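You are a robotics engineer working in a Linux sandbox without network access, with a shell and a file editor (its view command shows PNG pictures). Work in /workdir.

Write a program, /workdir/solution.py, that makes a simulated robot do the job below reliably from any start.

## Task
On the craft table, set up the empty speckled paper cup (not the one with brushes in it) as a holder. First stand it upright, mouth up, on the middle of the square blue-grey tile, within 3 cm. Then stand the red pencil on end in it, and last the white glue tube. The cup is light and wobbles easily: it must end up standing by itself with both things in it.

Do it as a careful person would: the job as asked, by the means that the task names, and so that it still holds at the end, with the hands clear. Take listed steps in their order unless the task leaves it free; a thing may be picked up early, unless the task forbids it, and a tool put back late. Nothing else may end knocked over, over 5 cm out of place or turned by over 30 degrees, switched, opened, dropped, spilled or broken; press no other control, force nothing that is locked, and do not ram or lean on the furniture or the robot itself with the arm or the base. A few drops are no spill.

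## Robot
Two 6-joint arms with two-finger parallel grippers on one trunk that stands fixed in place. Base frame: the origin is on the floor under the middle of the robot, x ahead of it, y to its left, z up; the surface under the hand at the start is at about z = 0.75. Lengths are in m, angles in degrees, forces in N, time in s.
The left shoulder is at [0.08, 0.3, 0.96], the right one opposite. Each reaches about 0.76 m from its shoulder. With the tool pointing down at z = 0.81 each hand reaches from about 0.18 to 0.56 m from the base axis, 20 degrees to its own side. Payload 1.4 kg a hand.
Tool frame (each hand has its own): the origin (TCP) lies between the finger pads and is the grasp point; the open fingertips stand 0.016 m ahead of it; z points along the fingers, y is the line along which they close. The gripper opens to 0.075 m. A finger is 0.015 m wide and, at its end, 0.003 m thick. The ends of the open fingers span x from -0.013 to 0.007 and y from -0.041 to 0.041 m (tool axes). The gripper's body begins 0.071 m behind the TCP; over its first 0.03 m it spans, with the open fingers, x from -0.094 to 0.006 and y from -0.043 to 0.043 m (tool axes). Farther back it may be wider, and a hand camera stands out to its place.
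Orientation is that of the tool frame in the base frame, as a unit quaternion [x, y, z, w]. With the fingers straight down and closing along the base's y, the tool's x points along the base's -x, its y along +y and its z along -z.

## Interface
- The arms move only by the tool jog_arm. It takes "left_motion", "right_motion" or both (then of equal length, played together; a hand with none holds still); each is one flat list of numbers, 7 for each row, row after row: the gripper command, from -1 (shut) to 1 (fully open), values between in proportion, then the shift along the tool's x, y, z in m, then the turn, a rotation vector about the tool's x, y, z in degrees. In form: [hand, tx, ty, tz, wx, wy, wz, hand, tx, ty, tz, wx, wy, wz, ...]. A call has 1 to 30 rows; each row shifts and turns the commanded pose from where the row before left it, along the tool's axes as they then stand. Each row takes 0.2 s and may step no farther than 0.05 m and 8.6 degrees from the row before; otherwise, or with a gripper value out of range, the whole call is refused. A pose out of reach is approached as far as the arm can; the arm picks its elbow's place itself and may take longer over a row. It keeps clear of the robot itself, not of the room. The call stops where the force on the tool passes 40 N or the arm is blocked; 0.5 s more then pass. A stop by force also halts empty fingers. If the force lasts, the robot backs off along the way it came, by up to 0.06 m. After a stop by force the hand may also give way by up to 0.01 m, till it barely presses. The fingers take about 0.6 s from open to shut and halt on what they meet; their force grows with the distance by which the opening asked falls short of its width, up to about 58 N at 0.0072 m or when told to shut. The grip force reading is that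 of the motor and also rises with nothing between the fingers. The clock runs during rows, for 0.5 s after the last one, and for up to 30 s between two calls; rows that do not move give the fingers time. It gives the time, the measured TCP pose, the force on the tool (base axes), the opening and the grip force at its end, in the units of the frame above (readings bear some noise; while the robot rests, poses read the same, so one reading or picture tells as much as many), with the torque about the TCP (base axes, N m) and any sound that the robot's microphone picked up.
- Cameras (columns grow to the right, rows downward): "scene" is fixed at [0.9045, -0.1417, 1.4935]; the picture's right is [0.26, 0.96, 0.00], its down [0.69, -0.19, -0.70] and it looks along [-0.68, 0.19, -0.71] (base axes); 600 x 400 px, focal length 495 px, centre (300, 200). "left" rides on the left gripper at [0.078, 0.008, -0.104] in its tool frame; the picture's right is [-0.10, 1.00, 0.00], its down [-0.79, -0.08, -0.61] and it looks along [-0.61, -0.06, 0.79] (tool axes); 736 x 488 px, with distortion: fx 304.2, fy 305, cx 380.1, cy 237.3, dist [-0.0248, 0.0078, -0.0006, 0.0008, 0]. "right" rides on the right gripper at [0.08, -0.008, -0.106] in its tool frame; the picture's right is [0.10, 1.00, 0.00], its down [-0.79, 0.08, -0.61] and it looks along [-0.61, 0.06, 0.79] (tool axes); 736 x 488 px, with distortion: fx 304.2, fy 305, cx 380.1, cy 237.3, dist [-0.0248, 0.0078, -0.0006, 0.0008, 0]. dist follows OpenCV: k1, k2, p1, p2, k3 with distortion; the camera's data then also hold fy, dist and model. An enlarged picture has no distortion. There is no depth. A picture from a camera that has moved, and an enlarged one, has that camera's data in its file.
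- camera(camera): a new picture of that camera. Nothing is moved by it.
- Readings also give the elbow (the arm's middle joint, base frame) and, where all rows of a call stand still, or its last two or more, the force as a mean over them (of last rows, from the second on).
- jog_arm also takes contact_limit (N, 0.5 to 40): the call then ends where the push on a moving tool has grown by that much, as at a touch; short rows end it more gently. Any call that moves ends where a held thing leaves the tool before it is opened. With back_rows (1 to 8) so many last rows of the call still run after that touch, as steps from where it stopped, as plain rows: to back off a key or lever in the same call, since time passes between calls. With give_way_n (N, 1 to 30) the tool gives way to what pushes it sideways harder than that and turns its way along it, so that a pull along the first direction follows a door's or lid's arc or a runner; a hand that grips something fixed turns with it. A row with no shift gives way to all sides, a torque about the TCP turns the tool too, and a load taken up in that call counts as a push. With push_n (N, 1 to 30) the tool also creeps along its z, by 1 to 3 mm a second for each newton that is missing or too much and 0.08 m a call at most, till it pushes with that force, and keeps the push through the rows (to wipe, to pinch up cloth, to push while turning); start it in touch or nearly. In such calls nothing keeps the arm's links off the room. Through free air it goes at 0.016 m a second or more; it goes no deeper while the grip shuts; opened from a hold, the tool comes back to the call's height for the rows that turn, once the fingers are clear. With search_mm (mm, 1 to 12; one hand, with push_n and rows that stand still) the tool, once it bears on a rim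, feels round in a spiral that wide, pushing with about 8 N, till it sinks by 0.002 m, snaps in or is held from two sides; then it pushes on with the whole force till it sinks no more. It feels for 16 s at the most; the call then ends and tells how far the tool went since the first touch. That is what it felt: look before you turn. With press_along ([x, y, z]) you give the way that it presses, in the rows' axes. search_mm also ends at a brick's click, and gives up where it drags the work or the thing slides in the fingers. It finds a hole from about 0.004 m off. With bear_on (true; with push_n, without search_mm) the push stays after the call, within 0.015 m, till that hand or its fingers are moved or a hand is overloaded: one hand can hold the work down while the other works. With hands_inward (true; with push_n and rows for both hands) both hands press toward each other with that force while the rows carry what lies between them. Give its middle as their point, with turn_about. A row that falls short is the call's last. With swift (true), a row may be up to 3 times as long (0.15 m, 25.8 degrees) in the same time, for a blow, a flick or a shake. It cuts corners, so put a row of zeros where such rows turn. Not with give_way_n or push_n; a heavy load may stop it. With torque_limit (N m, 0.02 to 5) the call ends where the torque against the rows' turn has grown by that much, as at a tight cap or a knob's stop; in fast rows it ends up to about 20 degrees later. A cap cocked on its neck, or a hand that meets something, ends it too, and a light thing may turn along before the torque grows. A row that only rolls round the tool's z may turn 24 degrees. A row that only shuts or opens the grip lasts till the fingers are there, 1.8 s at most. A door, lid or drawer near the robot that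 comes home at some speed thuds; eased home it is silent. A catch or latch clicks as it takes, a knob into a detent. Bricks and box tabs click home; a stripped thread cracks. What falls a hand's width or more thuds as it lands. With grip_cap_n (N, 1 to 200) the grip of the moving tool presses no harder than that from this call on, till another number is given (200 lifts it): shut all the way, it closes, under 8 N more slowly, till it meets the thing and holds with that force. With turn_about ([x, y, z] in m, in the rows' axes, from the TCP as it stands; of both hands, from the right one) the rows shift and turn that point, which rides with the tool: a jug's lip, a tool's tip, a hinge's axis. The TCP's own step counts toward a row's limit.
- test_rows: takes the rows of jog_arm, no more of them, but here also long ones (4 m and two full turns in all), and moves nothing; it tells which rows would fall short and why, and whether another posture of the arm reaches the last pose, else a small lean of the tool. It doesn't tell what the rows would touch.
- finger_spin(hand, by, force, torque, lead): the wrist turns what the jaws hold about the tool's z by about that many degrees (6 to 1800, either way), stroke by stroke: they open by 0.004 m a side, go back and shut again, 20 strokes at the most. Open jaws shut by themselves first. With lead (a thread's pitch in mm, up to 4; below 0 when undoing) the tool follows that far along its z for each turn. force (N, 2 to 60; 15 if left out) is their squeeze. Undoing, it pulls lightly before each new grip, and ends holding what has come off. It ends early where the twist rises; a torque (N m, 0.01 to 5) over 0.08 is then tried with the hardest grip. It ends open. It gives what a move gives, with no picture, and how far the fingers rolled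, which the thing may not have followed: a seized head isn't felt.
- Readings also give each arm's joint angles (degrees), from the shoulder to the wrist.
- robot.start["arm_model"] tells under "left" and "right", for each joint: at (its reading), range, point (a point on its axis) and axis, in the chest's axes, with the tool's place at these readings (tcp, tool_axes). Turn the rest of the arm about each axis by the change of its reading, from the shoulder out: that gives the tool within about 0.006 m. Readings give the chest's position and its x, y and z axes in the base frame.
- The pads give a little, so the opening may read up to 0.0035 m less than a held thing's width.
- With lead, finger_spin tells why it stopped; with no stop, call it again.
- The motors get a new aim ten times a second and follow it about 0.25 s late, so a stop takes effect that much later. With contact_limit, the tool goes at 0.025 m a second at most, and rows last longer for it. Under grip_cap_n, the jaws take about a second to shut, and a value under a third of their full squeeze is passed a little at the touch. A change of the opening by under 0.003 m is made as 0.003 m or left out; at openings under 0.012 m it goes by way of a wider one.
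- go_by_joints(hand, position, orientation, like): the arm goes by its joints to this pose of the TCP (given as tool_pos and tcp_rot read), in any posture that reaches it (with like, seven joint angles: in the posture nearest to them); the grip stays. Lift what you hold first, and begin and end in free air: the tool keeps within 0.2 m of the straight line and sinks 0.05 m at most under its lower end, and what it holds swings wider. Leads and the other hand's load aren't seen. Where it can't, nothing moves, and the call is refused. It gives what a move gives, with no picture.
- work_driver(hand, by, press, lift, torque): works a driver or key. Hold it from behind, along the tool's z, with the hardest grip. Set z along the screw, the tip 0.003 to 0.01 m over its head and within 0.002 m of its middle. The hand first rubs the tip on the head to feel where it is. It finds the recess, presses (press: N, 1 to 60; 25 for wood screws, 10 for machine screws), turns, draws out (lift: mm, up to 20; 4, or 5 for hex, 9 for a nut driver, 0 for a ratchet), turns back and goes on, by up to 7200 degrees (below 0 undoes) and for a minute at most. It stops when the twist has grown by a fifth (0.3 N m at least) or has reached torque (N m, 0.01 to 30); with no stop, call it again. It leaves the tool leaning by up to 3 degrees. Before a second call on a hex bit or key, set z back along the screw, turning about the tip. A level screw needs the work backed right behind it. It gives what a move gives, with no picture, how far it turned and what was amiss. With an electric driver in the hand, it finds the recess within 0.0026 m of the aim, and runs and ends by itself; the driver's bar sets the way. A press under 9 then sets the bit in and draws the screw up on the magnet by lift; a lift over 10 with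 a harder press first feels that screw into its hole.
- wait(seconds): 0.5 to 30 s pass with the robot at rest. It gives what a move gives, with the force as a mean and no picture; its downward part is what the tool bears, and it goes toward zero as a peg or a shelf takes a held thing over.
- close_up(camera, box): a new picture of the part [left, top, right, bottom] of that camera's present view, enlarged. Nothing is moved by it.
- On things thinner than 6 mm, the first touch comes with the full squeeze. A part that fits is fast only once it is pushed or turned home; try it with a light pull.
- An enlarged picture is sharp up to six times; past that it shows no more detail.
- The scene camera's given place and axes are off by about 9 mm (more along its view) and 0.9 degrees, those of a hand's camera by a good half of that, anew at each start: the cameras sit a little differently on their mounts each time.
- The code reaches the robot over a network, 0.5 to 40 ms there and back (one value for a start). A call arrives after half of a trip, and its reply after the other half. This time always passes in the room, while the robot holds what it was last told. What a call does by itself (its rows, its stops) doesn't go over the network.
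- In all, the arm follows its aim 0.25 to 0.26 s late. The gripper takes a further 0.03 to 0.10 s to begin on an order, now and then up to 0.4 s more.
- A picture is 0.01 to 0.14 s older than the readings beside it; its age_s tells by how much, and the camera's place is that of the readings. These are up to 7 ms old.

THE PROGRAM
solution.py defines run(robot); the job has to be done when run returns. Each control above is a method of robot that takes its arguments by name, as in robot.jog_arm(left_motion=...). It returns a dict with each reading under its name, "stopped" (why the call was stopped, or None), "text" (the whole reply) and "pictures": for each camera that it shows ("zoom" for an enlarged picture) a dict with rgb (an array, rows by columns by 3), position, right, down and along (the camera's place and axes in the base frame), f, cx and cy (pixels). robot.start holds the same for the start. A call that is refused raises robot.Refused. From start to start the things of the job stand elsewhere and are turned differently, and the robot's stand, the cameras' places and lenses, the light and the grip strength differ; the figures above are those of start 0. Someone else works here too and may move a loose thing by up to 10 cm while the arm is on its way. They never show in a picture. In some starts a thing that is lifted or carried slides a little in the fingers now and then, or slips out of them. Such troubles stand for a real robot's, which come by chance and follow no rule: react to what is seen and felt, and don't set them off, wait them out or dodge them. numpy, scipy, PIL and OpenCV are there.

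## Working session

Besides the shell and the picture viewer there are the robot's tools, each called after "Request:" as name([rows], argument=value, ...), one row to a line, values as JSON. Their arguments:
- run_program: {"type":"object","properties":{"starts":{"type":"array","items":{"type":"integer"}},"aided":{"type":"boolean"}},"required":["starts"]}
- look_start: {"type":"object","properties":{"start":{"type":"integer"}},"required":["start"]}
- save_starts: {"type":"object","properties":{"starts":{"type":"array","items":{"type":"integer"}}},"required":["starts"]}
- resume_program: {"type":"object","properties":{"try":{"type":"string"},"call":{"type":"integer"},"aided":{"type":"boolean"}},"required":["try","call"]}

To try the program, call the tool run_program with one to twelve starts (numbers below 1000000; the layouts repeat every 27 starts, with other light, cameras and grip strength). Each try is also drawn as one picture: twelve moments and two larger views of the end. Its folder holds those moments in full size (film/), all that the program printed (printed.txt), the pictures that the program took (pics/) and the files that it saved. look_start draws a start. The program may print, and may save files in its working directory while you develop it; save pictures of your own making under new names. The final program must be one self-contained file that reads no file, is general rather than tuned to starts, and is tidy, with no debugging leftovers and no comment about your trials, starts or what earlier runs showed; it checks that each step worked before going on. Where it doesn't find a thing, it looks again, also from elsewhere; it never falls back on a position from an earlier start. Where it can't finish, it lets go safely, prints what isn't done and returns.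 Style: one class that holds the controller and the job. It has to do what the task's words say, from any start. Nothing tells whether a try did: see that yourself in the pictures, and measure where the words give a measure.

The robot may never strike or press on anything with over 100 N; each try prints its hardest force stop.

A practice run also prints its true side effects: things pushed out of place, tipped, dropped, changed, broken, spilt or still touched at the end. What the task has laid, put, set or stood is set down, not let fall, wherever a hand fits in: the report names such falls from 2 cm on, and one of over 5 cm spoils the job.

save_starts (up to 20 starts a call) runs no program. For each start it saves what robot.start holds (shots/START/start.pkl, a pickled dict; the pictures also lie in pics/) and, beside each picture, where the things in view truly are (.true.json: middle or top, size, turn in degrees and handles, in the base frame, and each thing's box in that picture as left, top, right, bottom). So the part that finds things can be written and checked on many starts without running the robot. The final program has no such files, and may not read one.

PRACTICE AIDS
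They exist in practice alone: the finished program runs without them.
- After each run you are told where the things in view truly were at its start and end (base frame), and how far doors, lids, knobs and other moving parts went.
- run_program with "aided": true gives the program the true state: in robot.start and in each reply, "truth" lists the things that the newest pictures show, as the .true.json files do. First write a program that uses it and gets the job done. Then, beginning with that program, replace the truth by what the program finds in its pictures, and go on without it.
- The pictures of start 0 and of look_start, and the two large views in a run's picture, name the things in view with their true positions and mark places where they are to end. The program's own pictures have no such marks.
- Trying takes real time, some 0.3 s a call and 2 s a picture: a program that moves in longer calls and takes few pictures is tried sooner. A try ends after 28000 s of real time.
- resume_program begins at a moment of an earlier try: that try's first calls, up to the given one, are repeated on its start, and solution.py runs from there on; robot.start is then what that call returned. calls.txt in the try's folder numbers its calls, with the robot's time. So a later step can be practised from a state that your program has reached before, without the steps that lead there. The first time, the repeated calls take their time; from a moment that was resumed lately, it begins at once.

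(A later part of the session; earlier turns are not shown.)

View /workdir/dev/m0.png

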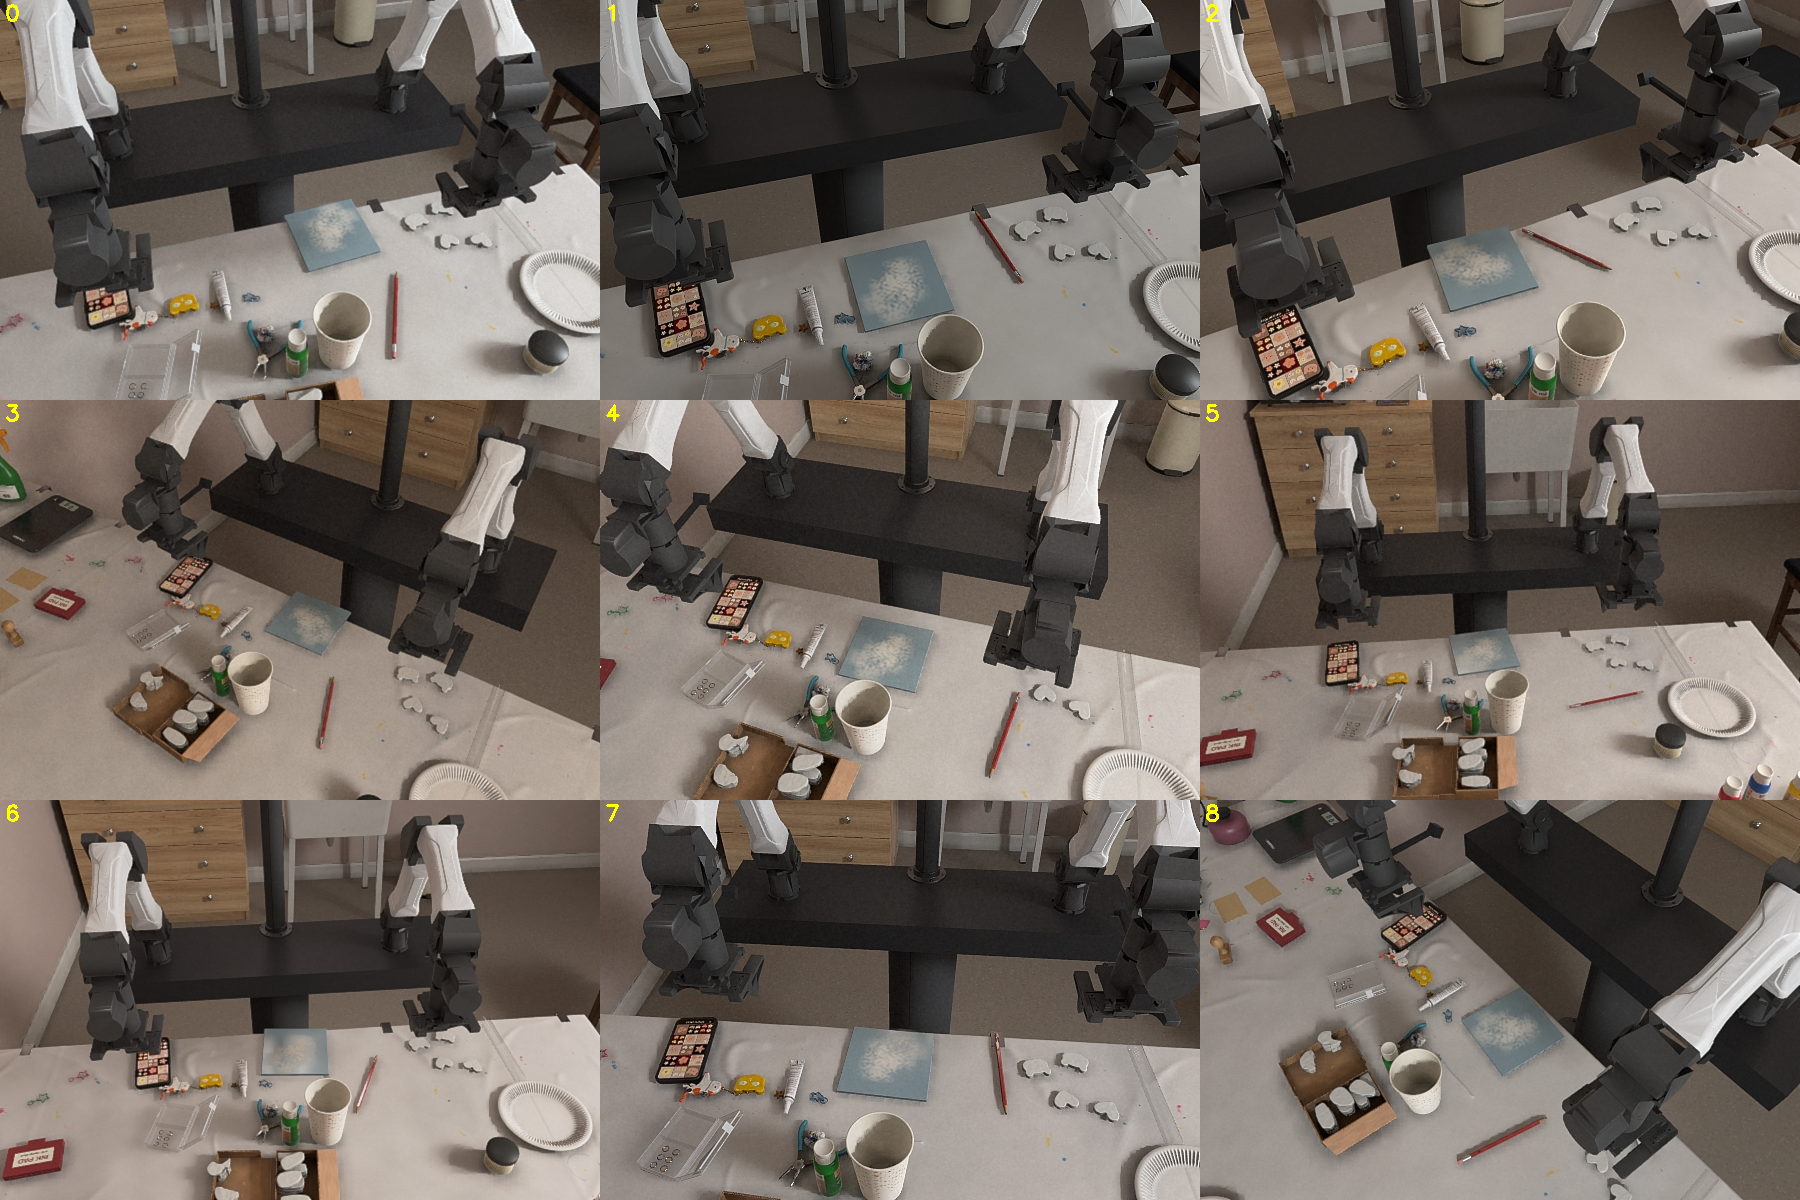

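View /workdir/dev/m1.png

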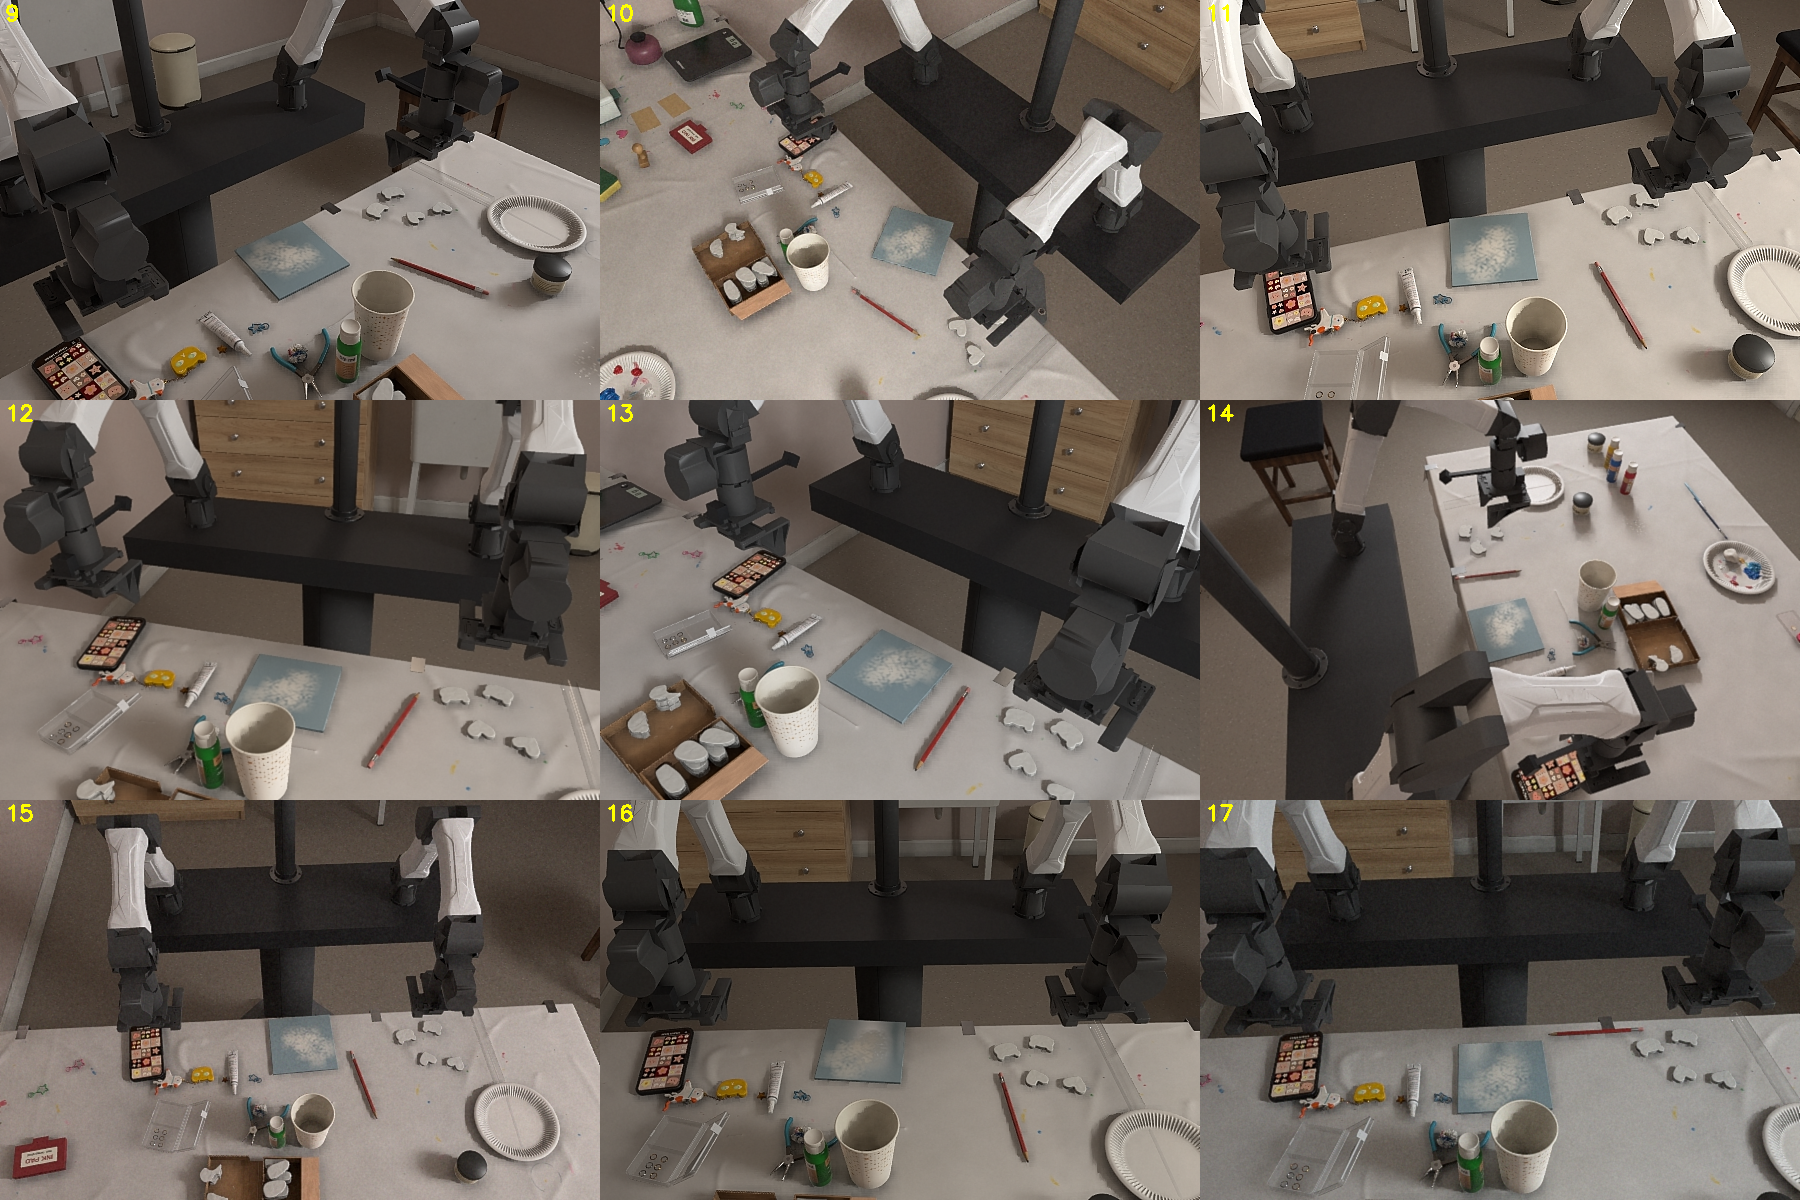

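View /workdir/dev/m2.png

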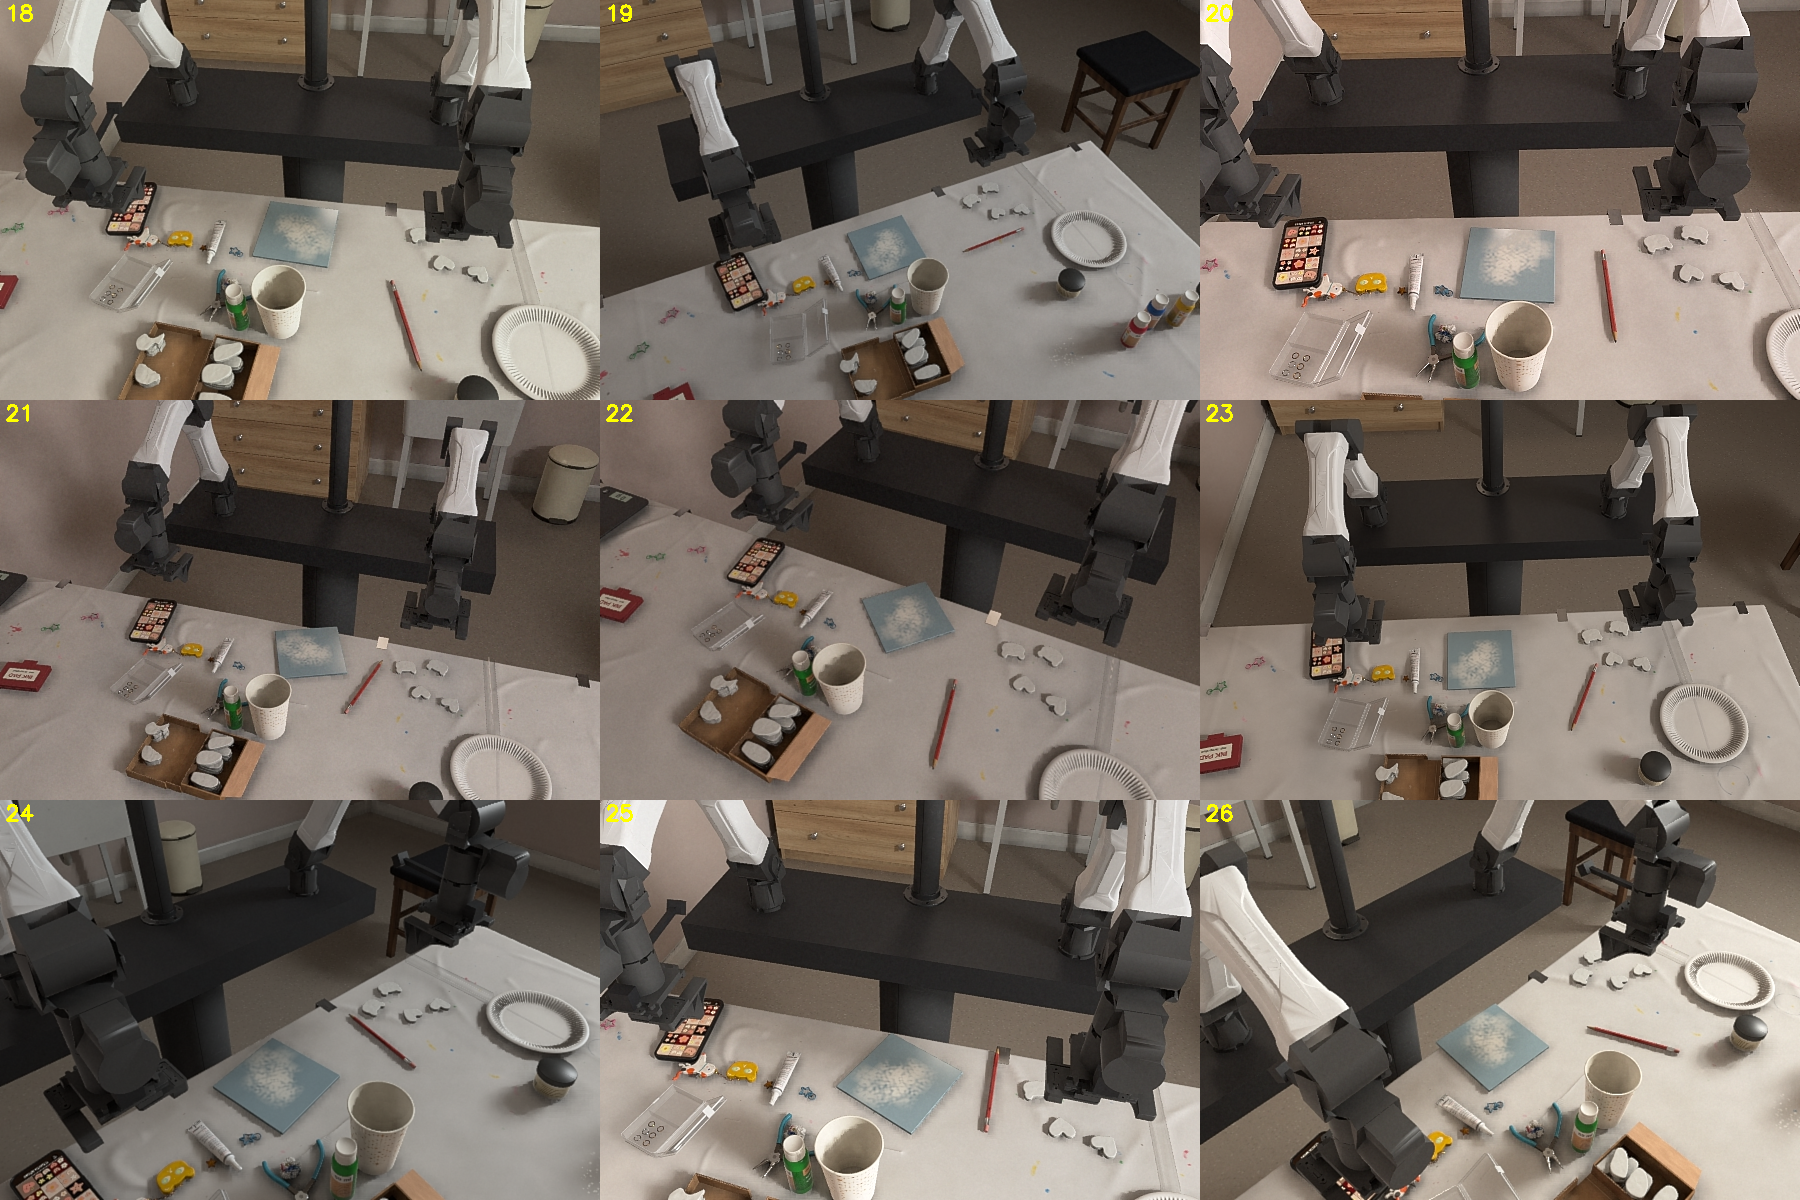

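```bash
cd /workdir; cat > dev/truth.py <<'E'
import json,glob
def truth(s):
    T={}
    for c in ['scene','left','right']:
        for t in json.load(open(f'/workdir/shots/{s}/pics/000_{c}.true.json'))['things']:
            T.setdefault(t['name'],t)
    return T
if __name__=='__main__':
    names=set()
    for s in range(40):
        T=truth(s); names|=set(T)
        o=f'{s:2d} '
        for n in ['paper cup','work tile','pencil','glue tube']:
            t=T.get(n)
            if t: o+=f"| {n[:3]} {t.get('centre',t.get('top'))} y{t['yaw']:.0f} t{t.get('tilt','')} "
            else: o+='| none '
        print(o)
    print(names)
    for s in range(40):
        T=truth(s); print(s,[T[n]['size'] for n in ['paper cup','work tile','pencil','glue tube'] if n in T])
E
python3 dev/truth.py
```

```text
 0 | pap [0.552, 0.018, 0.806] y-90 t0 | wor [0.305, 0.085, 0.756] y94 t | pen [0.509, 0.137, 0.754] y155 t0 | glu [0.391, -0.147, 0.756] y-86 t86 
 1 | pap [0.602, 0.018, 0.806] y-90 t0 | wor [0.42, 0.0, 0.756] y-90 t | pen [0.391, 0.195, 0.754] y-174 t0 | glu [0.441, -0.147, 0.756] y-86 t86 
 2 | pap [0.602, 0.018, 0.806] y-90 t0 | wor [0.354, -0.024, 0.756] y174 t | pen [0.382, 0.124, 0.754] y31 t0 | glu [0.441, -0.147, 0.756] y-86 t86 
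 3 | pap [0.602, 0.018, 0.806] y-90 t0 | wor [0.351, -0.002, 0.756] y3 t | pen [0.543, 0.159, 0.754] y-159 t0 | glu [0.441, -0.147, 0.756] y-86 t86 
 4 | pap [0.552, 0.068, 0.806] y-90 t0 | wor [0.37, 0.05, 0.756] y-90 t | pen [0.481, 0.293, 0.754] y-10 t0 | glu [0.391, -0.097, 0.756] y-86 t86 
 5 | pap [0.602, 0.018, 0.806] y-90 t0 | wor [0.362, -0.014, 0.756] y-82 t | pen [0.555, 0.244, 0.754] y100 t0 | glu [0.441, -0.147, 0.756] y-86 t86 
 6 | pap [0.552, 0.068, 0.806] y-90 t0 | wor [0.318, 0.023, 0.756] y-95 t | pen [0.43, 0.171, 0.754] y-25 t0 | glu [0.391, -0.097, 0.756] y-86 t86 
 7 | pap [0.652, -0.032, 0.806] y-90 t0 | wor [0.427, -0.044, 0.756] y87 t | pen [0.433, 0.15, 0.754] y2 t0 | glu [0.491, -0.197, 0.756] y-86 t86 
 8 | pap [0.602, 0.018, 0.806] y-90 t0 | wor [0.381, 0.009, 0.756] y-95 t | pen [0.54, 0.17, 0.754] y167 t0 | glu [0.441, -0.147, 0.756] y-86 t86 
 9 | pap [0.602, 0.018, 0.806] y-90 t0 | wor [0.37, 0.042, 0.756] y175 t | pen [0.57, 0.206, 0.754] y-161 t0 | glu [0.441, -0.147, 0.756] y-86 t86 
10 | pap [0.602, -0.032, 0.806] y-90 t0 | wor [0.37, 0.027, 0.756] y-57 t | pen [0.533, 0.128, 0.754] y105 t0 | glu [0.441, -0.197, 0.756] y-86 t86 
11 | pap [0.602, 0.018, 0.806] y-90 t0 | wor [0.382, 0.008, 0.756] y-100 t | pen [0.549, 0.186, 0.754] y5 t0 | glu [0.441, -0.147, 0.756] y-86 t86 
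12 | pap [0.602, 0.018, 0.806] y-90 t0 | wor [0.42, 0.0, 0.756] y-90 t | pen [0.461, 0.178, 0.754] y161 t0 | glu [0.441, -0.147, 0.756] y-86 t86 
13 | pap [0.602, -0.032, 0.806] y-90 t0 | wor [0.414, -0.004, 0.756] y92 t | pen [0.451, 0.127, 0.754] y7 t0 | glu [0.441, -0.197, 0.756] y-86 t86 
14 | pap [0.602, 0.068, 0.806] y-90 t0 | wor [0.375, 0.043, 0.756] y1 t | pen [0.377, 0.214, 0.754] y-6 t0 | glu [0.441, -0.097, 0.756] y-86 t86 
15 | pap [0.652, 0.018, 0.806] y-90 t0 | wor [0.427, 0.014, 0.756] y2 t | pen [0.539, 0.144, 0.754] y12 t0 | glu [0.491, -0.147, 0.756] y-86 t86 
16 | pap [0.602, -0.032, 0.806] y-90 t0 | wor [0.359, -0.05, 0.756] y-95 t | pen [0.509, 0.197, 0.754] y4 t0 | glu [0.441, -0.197, 0.756] y-86 t86 
17 | pap [0.602, 0.018, 0.806] y-90 t0 | wor [0.42, 0.0, 0.756] y-90 t | pen [0.328, 0.176, 0.754] y-89 t0 | glu [0.441, -0.147, 0.756] y-86 t86 
18 | pap [0.552, 0.018, 0.806] y-90 t0 | wor [0.347, 0.013, 0.756] y-3 t | pen [0.522, 0.23, 0.754] y17 t0 | glu [0.391, -0.147, 0.756] y-86 t86 
19 | pap [0.652, 0.018, 0.806] y-90 t0 | wor [0.47, 0.0, 0.756] y-90 t | pen [0.559, 0.249, 0.754] y-89 t0 | glu [0.491, -0.147, 0.756] y-86 t86 
20 | pap [0.602, 0.068, 0.806] y-90 t0 | wor [0.408, 0.058, 0.756] y85 t | pen [0.471, 0.214, 0.754] y-2 t0 | glu [0.441, -0.097, 0.756] y-86 t86 
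21 | pap [0.652, 0.018, 0.806] y-90 t0 | wor [0.429, 0.043, 0.756] y-159 t | pen [0.498, 0.182, 0.754] y163 t0 | glu [0.491, -0.147, 0.756] y-86 t86 
22 | pap [0.652, -0.032, 0.806] y-90 t0 | wor [0.426, -0.015, 0.756] y-43 t | pen [0.616, 0.147, 0.754] y9 t0 | glu [0.491, -0.197, 0.756] y-86 t86 
23 | pap [0.602, -0.032, 0.806] y-90 t0 | wor [0.42, -0.05, 0.756] y-90 t | pen [0.524, 0.173, 0.754] y-27 t0 | glu [0.441, -0.197, 0.756] y-86 t86 
24 | pap [0.602, -0.032, 0.806] y-90 t0 | wor [0.401, -0.05, 0.756] y101 t | pen [0.443, 0.155, 0.754] y175 t0 | glu [0.441, -0.197, 0.756] y-86 t86 
25 | pap [0.552, 0.018, 0.806] y-90 t0 | wor [0.351, 0.04, 0.756] y-113 t | pen [0.332, 0.189, 0.754] y180 t0 | glu [0.391, -0.147, 0.756] y-86 t86 
26 | pap [0.552, 0.068, 0.806] y-90 t0 | wor [0.316, 0.046, 0.756] y86 t | pen [0.497, 0.238, 0.754] y-157 t0 | glu [0.391, -0.097, 0.756] y-86 t86 
27 | pap [0.552, 0.018, 0.806] y-90 t0 | wor [0.305, 0.085, 0.756] y94 t | pen [0.509, 0.137, 0.754] y155 t0 | glu [0.391, -0.147, 0.756] y-86 t86 
28 | pap [0.602, 0.018, 0.806] y-90 t0 | wor [0.42, 0.0, 0.756] y-90 t | pen [0.391, 0.195, 0.754] y-174 t0 | glu [0.441, -0.147, 0.756] y-86 t86 
29 | pap [0.602, 0.018, 0.806] y-90 t0 | wor [0.354, -0.024, 0.756] y174 t | pen [0.382, 0.124, 0.754] y31 t0 | glu [0.441, -0.147, 0.756] y-86 t86 
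30 | pap [0.602, 0.018, 0.806] y-90 t0 | wor [0.351, -0.002, 0.756] y3 t | pen [0.543, 0.159, 0.754] y-159 t0 | glu [0.441, -0.147, 0.756] y-86 t86 
31 | pap [0.552, 0.068, 0.806] y-90 t0 | wor [0.37, 0.05, 0.756] y-90 t | pen [0.481, 0.293, 0.754] y-10 t0 | glu [0.391, -0.097, 0.756] y-86 t86 
32 | pap [0.602, 0.018, 0.806] y-90 t0 | wor [0.362, -0.014, 0.756] y-82 t | pen [0.555, 0.244, 0.754] y100 t0 | glu [0.441, -0.147, 0.756] y-86 t86 
33 | pap [0.552, 0.068, 0.806] y-90 t0 | wor [0.318, 0.023, 0.756] y-95 t | pen [0.43, 0.171, 0.754] y-25 t0 | glu [0.391, -0.097, 0.756] y-86 t86 
34 | pap [0.652, -0.032, 0.806] y-90 t0 | wor [0.427, -0.044, 0.756] y87 t | pen [0.433, 0.15, 0.754] y2 t0 | glu [0.491, -0.197, 0.756] y-86 t86 
35 | pap [0.602, 0.018, 0.806] y-90 t0 | wor [0.381, 0.009, 0.756] y-95 t | pen [0.54, 0.17, 0.754] y167 t0 | glu [0.441, -0.147, 0.756] y-86 t86 
36 | pap [0.602, 0.018, 0.806] y-90 t0 | wor [0.37, 0.042, 0.756] y175 t | pen [0.57, 0.206, 0.754] y-161 t0 | glu [0.441, -0.147, 0.756] y-86 t86 
37 | pap [0.602, -0.032, 0.806] y-90 t0 | wor [0.37, 0.027, 0.756] y-57 t | pen [0.533, 0.128, 0.754] y105 t0 | glu [0.441, -0.197, 0.756] y-86 t86 
38 | pap [0.602, 0.018, 0.806] y-90 t0 | wor [0.382, 0.008, 0.756] y-100 t | pen [0.549, 0.186, 0.754] y5 t0 | glu [0.441, -0.147, 0.756] y-86 t86 
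39 | pap [0.602, 0.018, 0.806] y-90 t0 | wor [0.42, 0.0, 0.756] y-90 t | pen [0.461, 0.178, 0.754] y161 t0 | glu [0.441, -0.147, 0.756] y-86 t86 
{'pink clasp gate', 'phone side button', 'case snap tab', 'glue tube', 'charm clasp', 'star key clasp', 'case lid', 'yellow swivel ring', 'pencil', 'unpainted bear', 'pink swivel ring', 'findings case', 'clay cat charm', 'clay star bead', 'glue cap', 'jump ring', 'work tile', 'mobile phone', 'bear key charm', 'acrylic clay roller', 'unpainted heart', 'paper cup'}
0 [[0.083, 0.083, 0.113], [0.14, 0.14], [0.172, 0.008, 0.008], [0.024, 0.017, 0.112]]
1 [[0.083, 0.083, 0.113], [0.14, 0.14], [0.172, 0.008, 0.008], [0.024, 0.017, 0.112]]
2 [[0.083, 0.083, 0.113], [0.14, 0.14], [0.172, 0.008, 0.008], [0.024, 0.017, 0.112]]
3 [[0.083, 0.083, 0.113], [0.14, 0.14], [0.172, 0.008, 0.008], [0.024, 0.017, 0.112]]
4 [[0.083, 0.083, 0.113], [0.14, 0.14], [0.172, 0.008, 0.008], [0.024, 0.017, 0.112]]
5 [[0.083, 0.083, 0.113], [0.14, 0.14], [0.172, 0.008, 0.008], [0.024, 0.017, 0.112]]
6 [[0.083, 0.083, 0.113], [0.14, 0.14], [0.172, 0.008, 0.008], [0.024, 0.017, 0.112]]
7 [[0.083, 0.083, 0.113], [0.14, 0.14], [0.172, 0.008, 0.008], [0.024, 0.017, 0.112]]
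8 [[0.083, 0.083, 0.113], [0.14, 0.14], [0.172, 0.008, 0.008], [0.024, 0.017, 0.112]]
9 [[0.083, 0.083, 0.113], [0.14, 0.14], [0.172, 0.008, 0.008], [0.024, 0.017, 0.112]]
10 [[0.083, 0.083, 0.113], [0.14, 0.14], [0.172, 0.008, 0.008], [0.024, 0.017, 0.112]]
11 [[0.083, 0.083, 0.113], [0.14, 0.14], [0.172, 0.008, 0.008], [0.024, 0.017, 0.112]]
12 [[0.083, 0.083, 0.113], [0.14, 0.14], [0.172, 0.008, 0.008], [0.024, 0.017, 0.112]]
13 [[0.083, 0.083, 0.113], [0.14, 0.14], [0.172, 0.008, 0.008], [0.024, 0.017, 0.112]]
14 [[0.083, 0.083, 0.113], [0.14, 0.14], [0.172, 0.008, 0.008], [0.024, 0.017, 0.112]]
15 [[0.083, 0.083, 0.113], [0.14, 0.14], [0.172, 0.008, 0.008], [0.024, 0.017, 0.112]]
16 [[0.083, 0.083, 0.113], [0.14, 0.14], [0.172, 0.008, 0.008], [0.024, 0.017, 0.112]]
17 [[0.083, 0.083, 0.113], [0.14, 0.14], [0.172, 0.008, 0.008], [0.024, 0.017, 0.112]]
18 [[0.083, 0.083, 0.113], [0.14, 0.14], [0.172, 0.008, 0.008], [0.024, 0.017, 0.112]]
19 [[0.083, 0.083, 0.113], [0.14, 0.14], [0.172, 0.008, 0.008], [0.024, 0.017, 0.112]]
20 [[0.083, 0.083, 0.113], [0.14, 0.14], [0.172, 0.008, 0.008], [0.024, 0.017, 0.112]]
21 [[0.083, 0.083, 0.113], [0.14, 0.14], [0.172, 0.008, 0.008], [0.024, 0.017, 0.112]]
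22 [[0.083, 0.083, 0.113], [0.14, 0.14], [0.172, 0.008, 0.008], [0.024, 0.017, 0.112]]
23 [[0.083, 0.083, 0.113], [0.14, 0.14], [0.172, 0.008, 0.008], [0.024, 0.017, 0.112]]
24 [[0.083, 0.083, 0.113], [0.14, 0.14], [0.172, 0.008, 0.008], [0.024, 0.017, 0.112]]
25 [[0.083, 0.083, 0.113], [0.14, 0.14], [0.172, 0.008, 0.008], [0.024, 0.017, 0.112]]
26 [[0.083, 0.083, 0.113], [0.14, 0.14], [0.172, 0.008, 0.008], [0.024, 0.017, 0.112]]
27 [[0.083, 0.083, 0.113], [0.14, 0.14], [0.172, 0.008, 0.008], [0.024, 0.017, 0.112]]
28 [[0.083, 0.083, 0.113], [0.14, 0.14], [0.172, 0.008, 0.008], [0.024, 0.017, 0.112]]
29 [[0.083, 0.083, 0.113], [0.14, 0.14], [0.172, 0.008, 0.008], [0.024, 0.017, 0.112]]
30 [[0.083, 0.083, 0.113], [0.14, 0.14], [0.172, 0.008, 0.008], [0.024, 0.017, 0.112]]
31 [[0.083, 0.083, 0.113], [0.14, 0.14], [0.172, 0.008, 0.008], [0.024, 0.017, 0.112]]
32 [[0.083, 0.083, 0.113], [0.14, 0.14], [0.172, 0.008, 0.008], [0.024, 0.017, 0.112]]
33 [[0.083, 0.083, 0.113], [0.14, 0.14], [0.172, 0.008, 0.008], [0.024, 0.017, 0.112]]
34 [[0.083, 0.083, 0.113], [0.14, 0.14], [0.172, 0.008, 0.008], [0.024, 0.017, 0.112]]
35 [[0.083, 0.083, 0.113], [0.14, 0.14], [0.172, 0.008, 0.008], [0.024, 0.017, 0.112]]
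36 [[0.083, 0.083, 0.113], [0.14, 0.14], [0.172, 0.008, 0.008], [0.024, 0.017, 0.112]]
37 [[0.083, 0.083, 0.113], [0.14, 0.14], [0.172, 0.008, 0.008], [0.024, 0.017, 0.112]]
38 [[0.083, 0.083, 0.113], [0.14, 0.14], [0.172, 0.008, 0.008], [0.024, 0.017, 0.112]]
39 [[0.083, 0.083, 0.113], [0.14, 0.14], [0.172, 0.008, 0.008], [0.024, 0.017, 0.112]]
```

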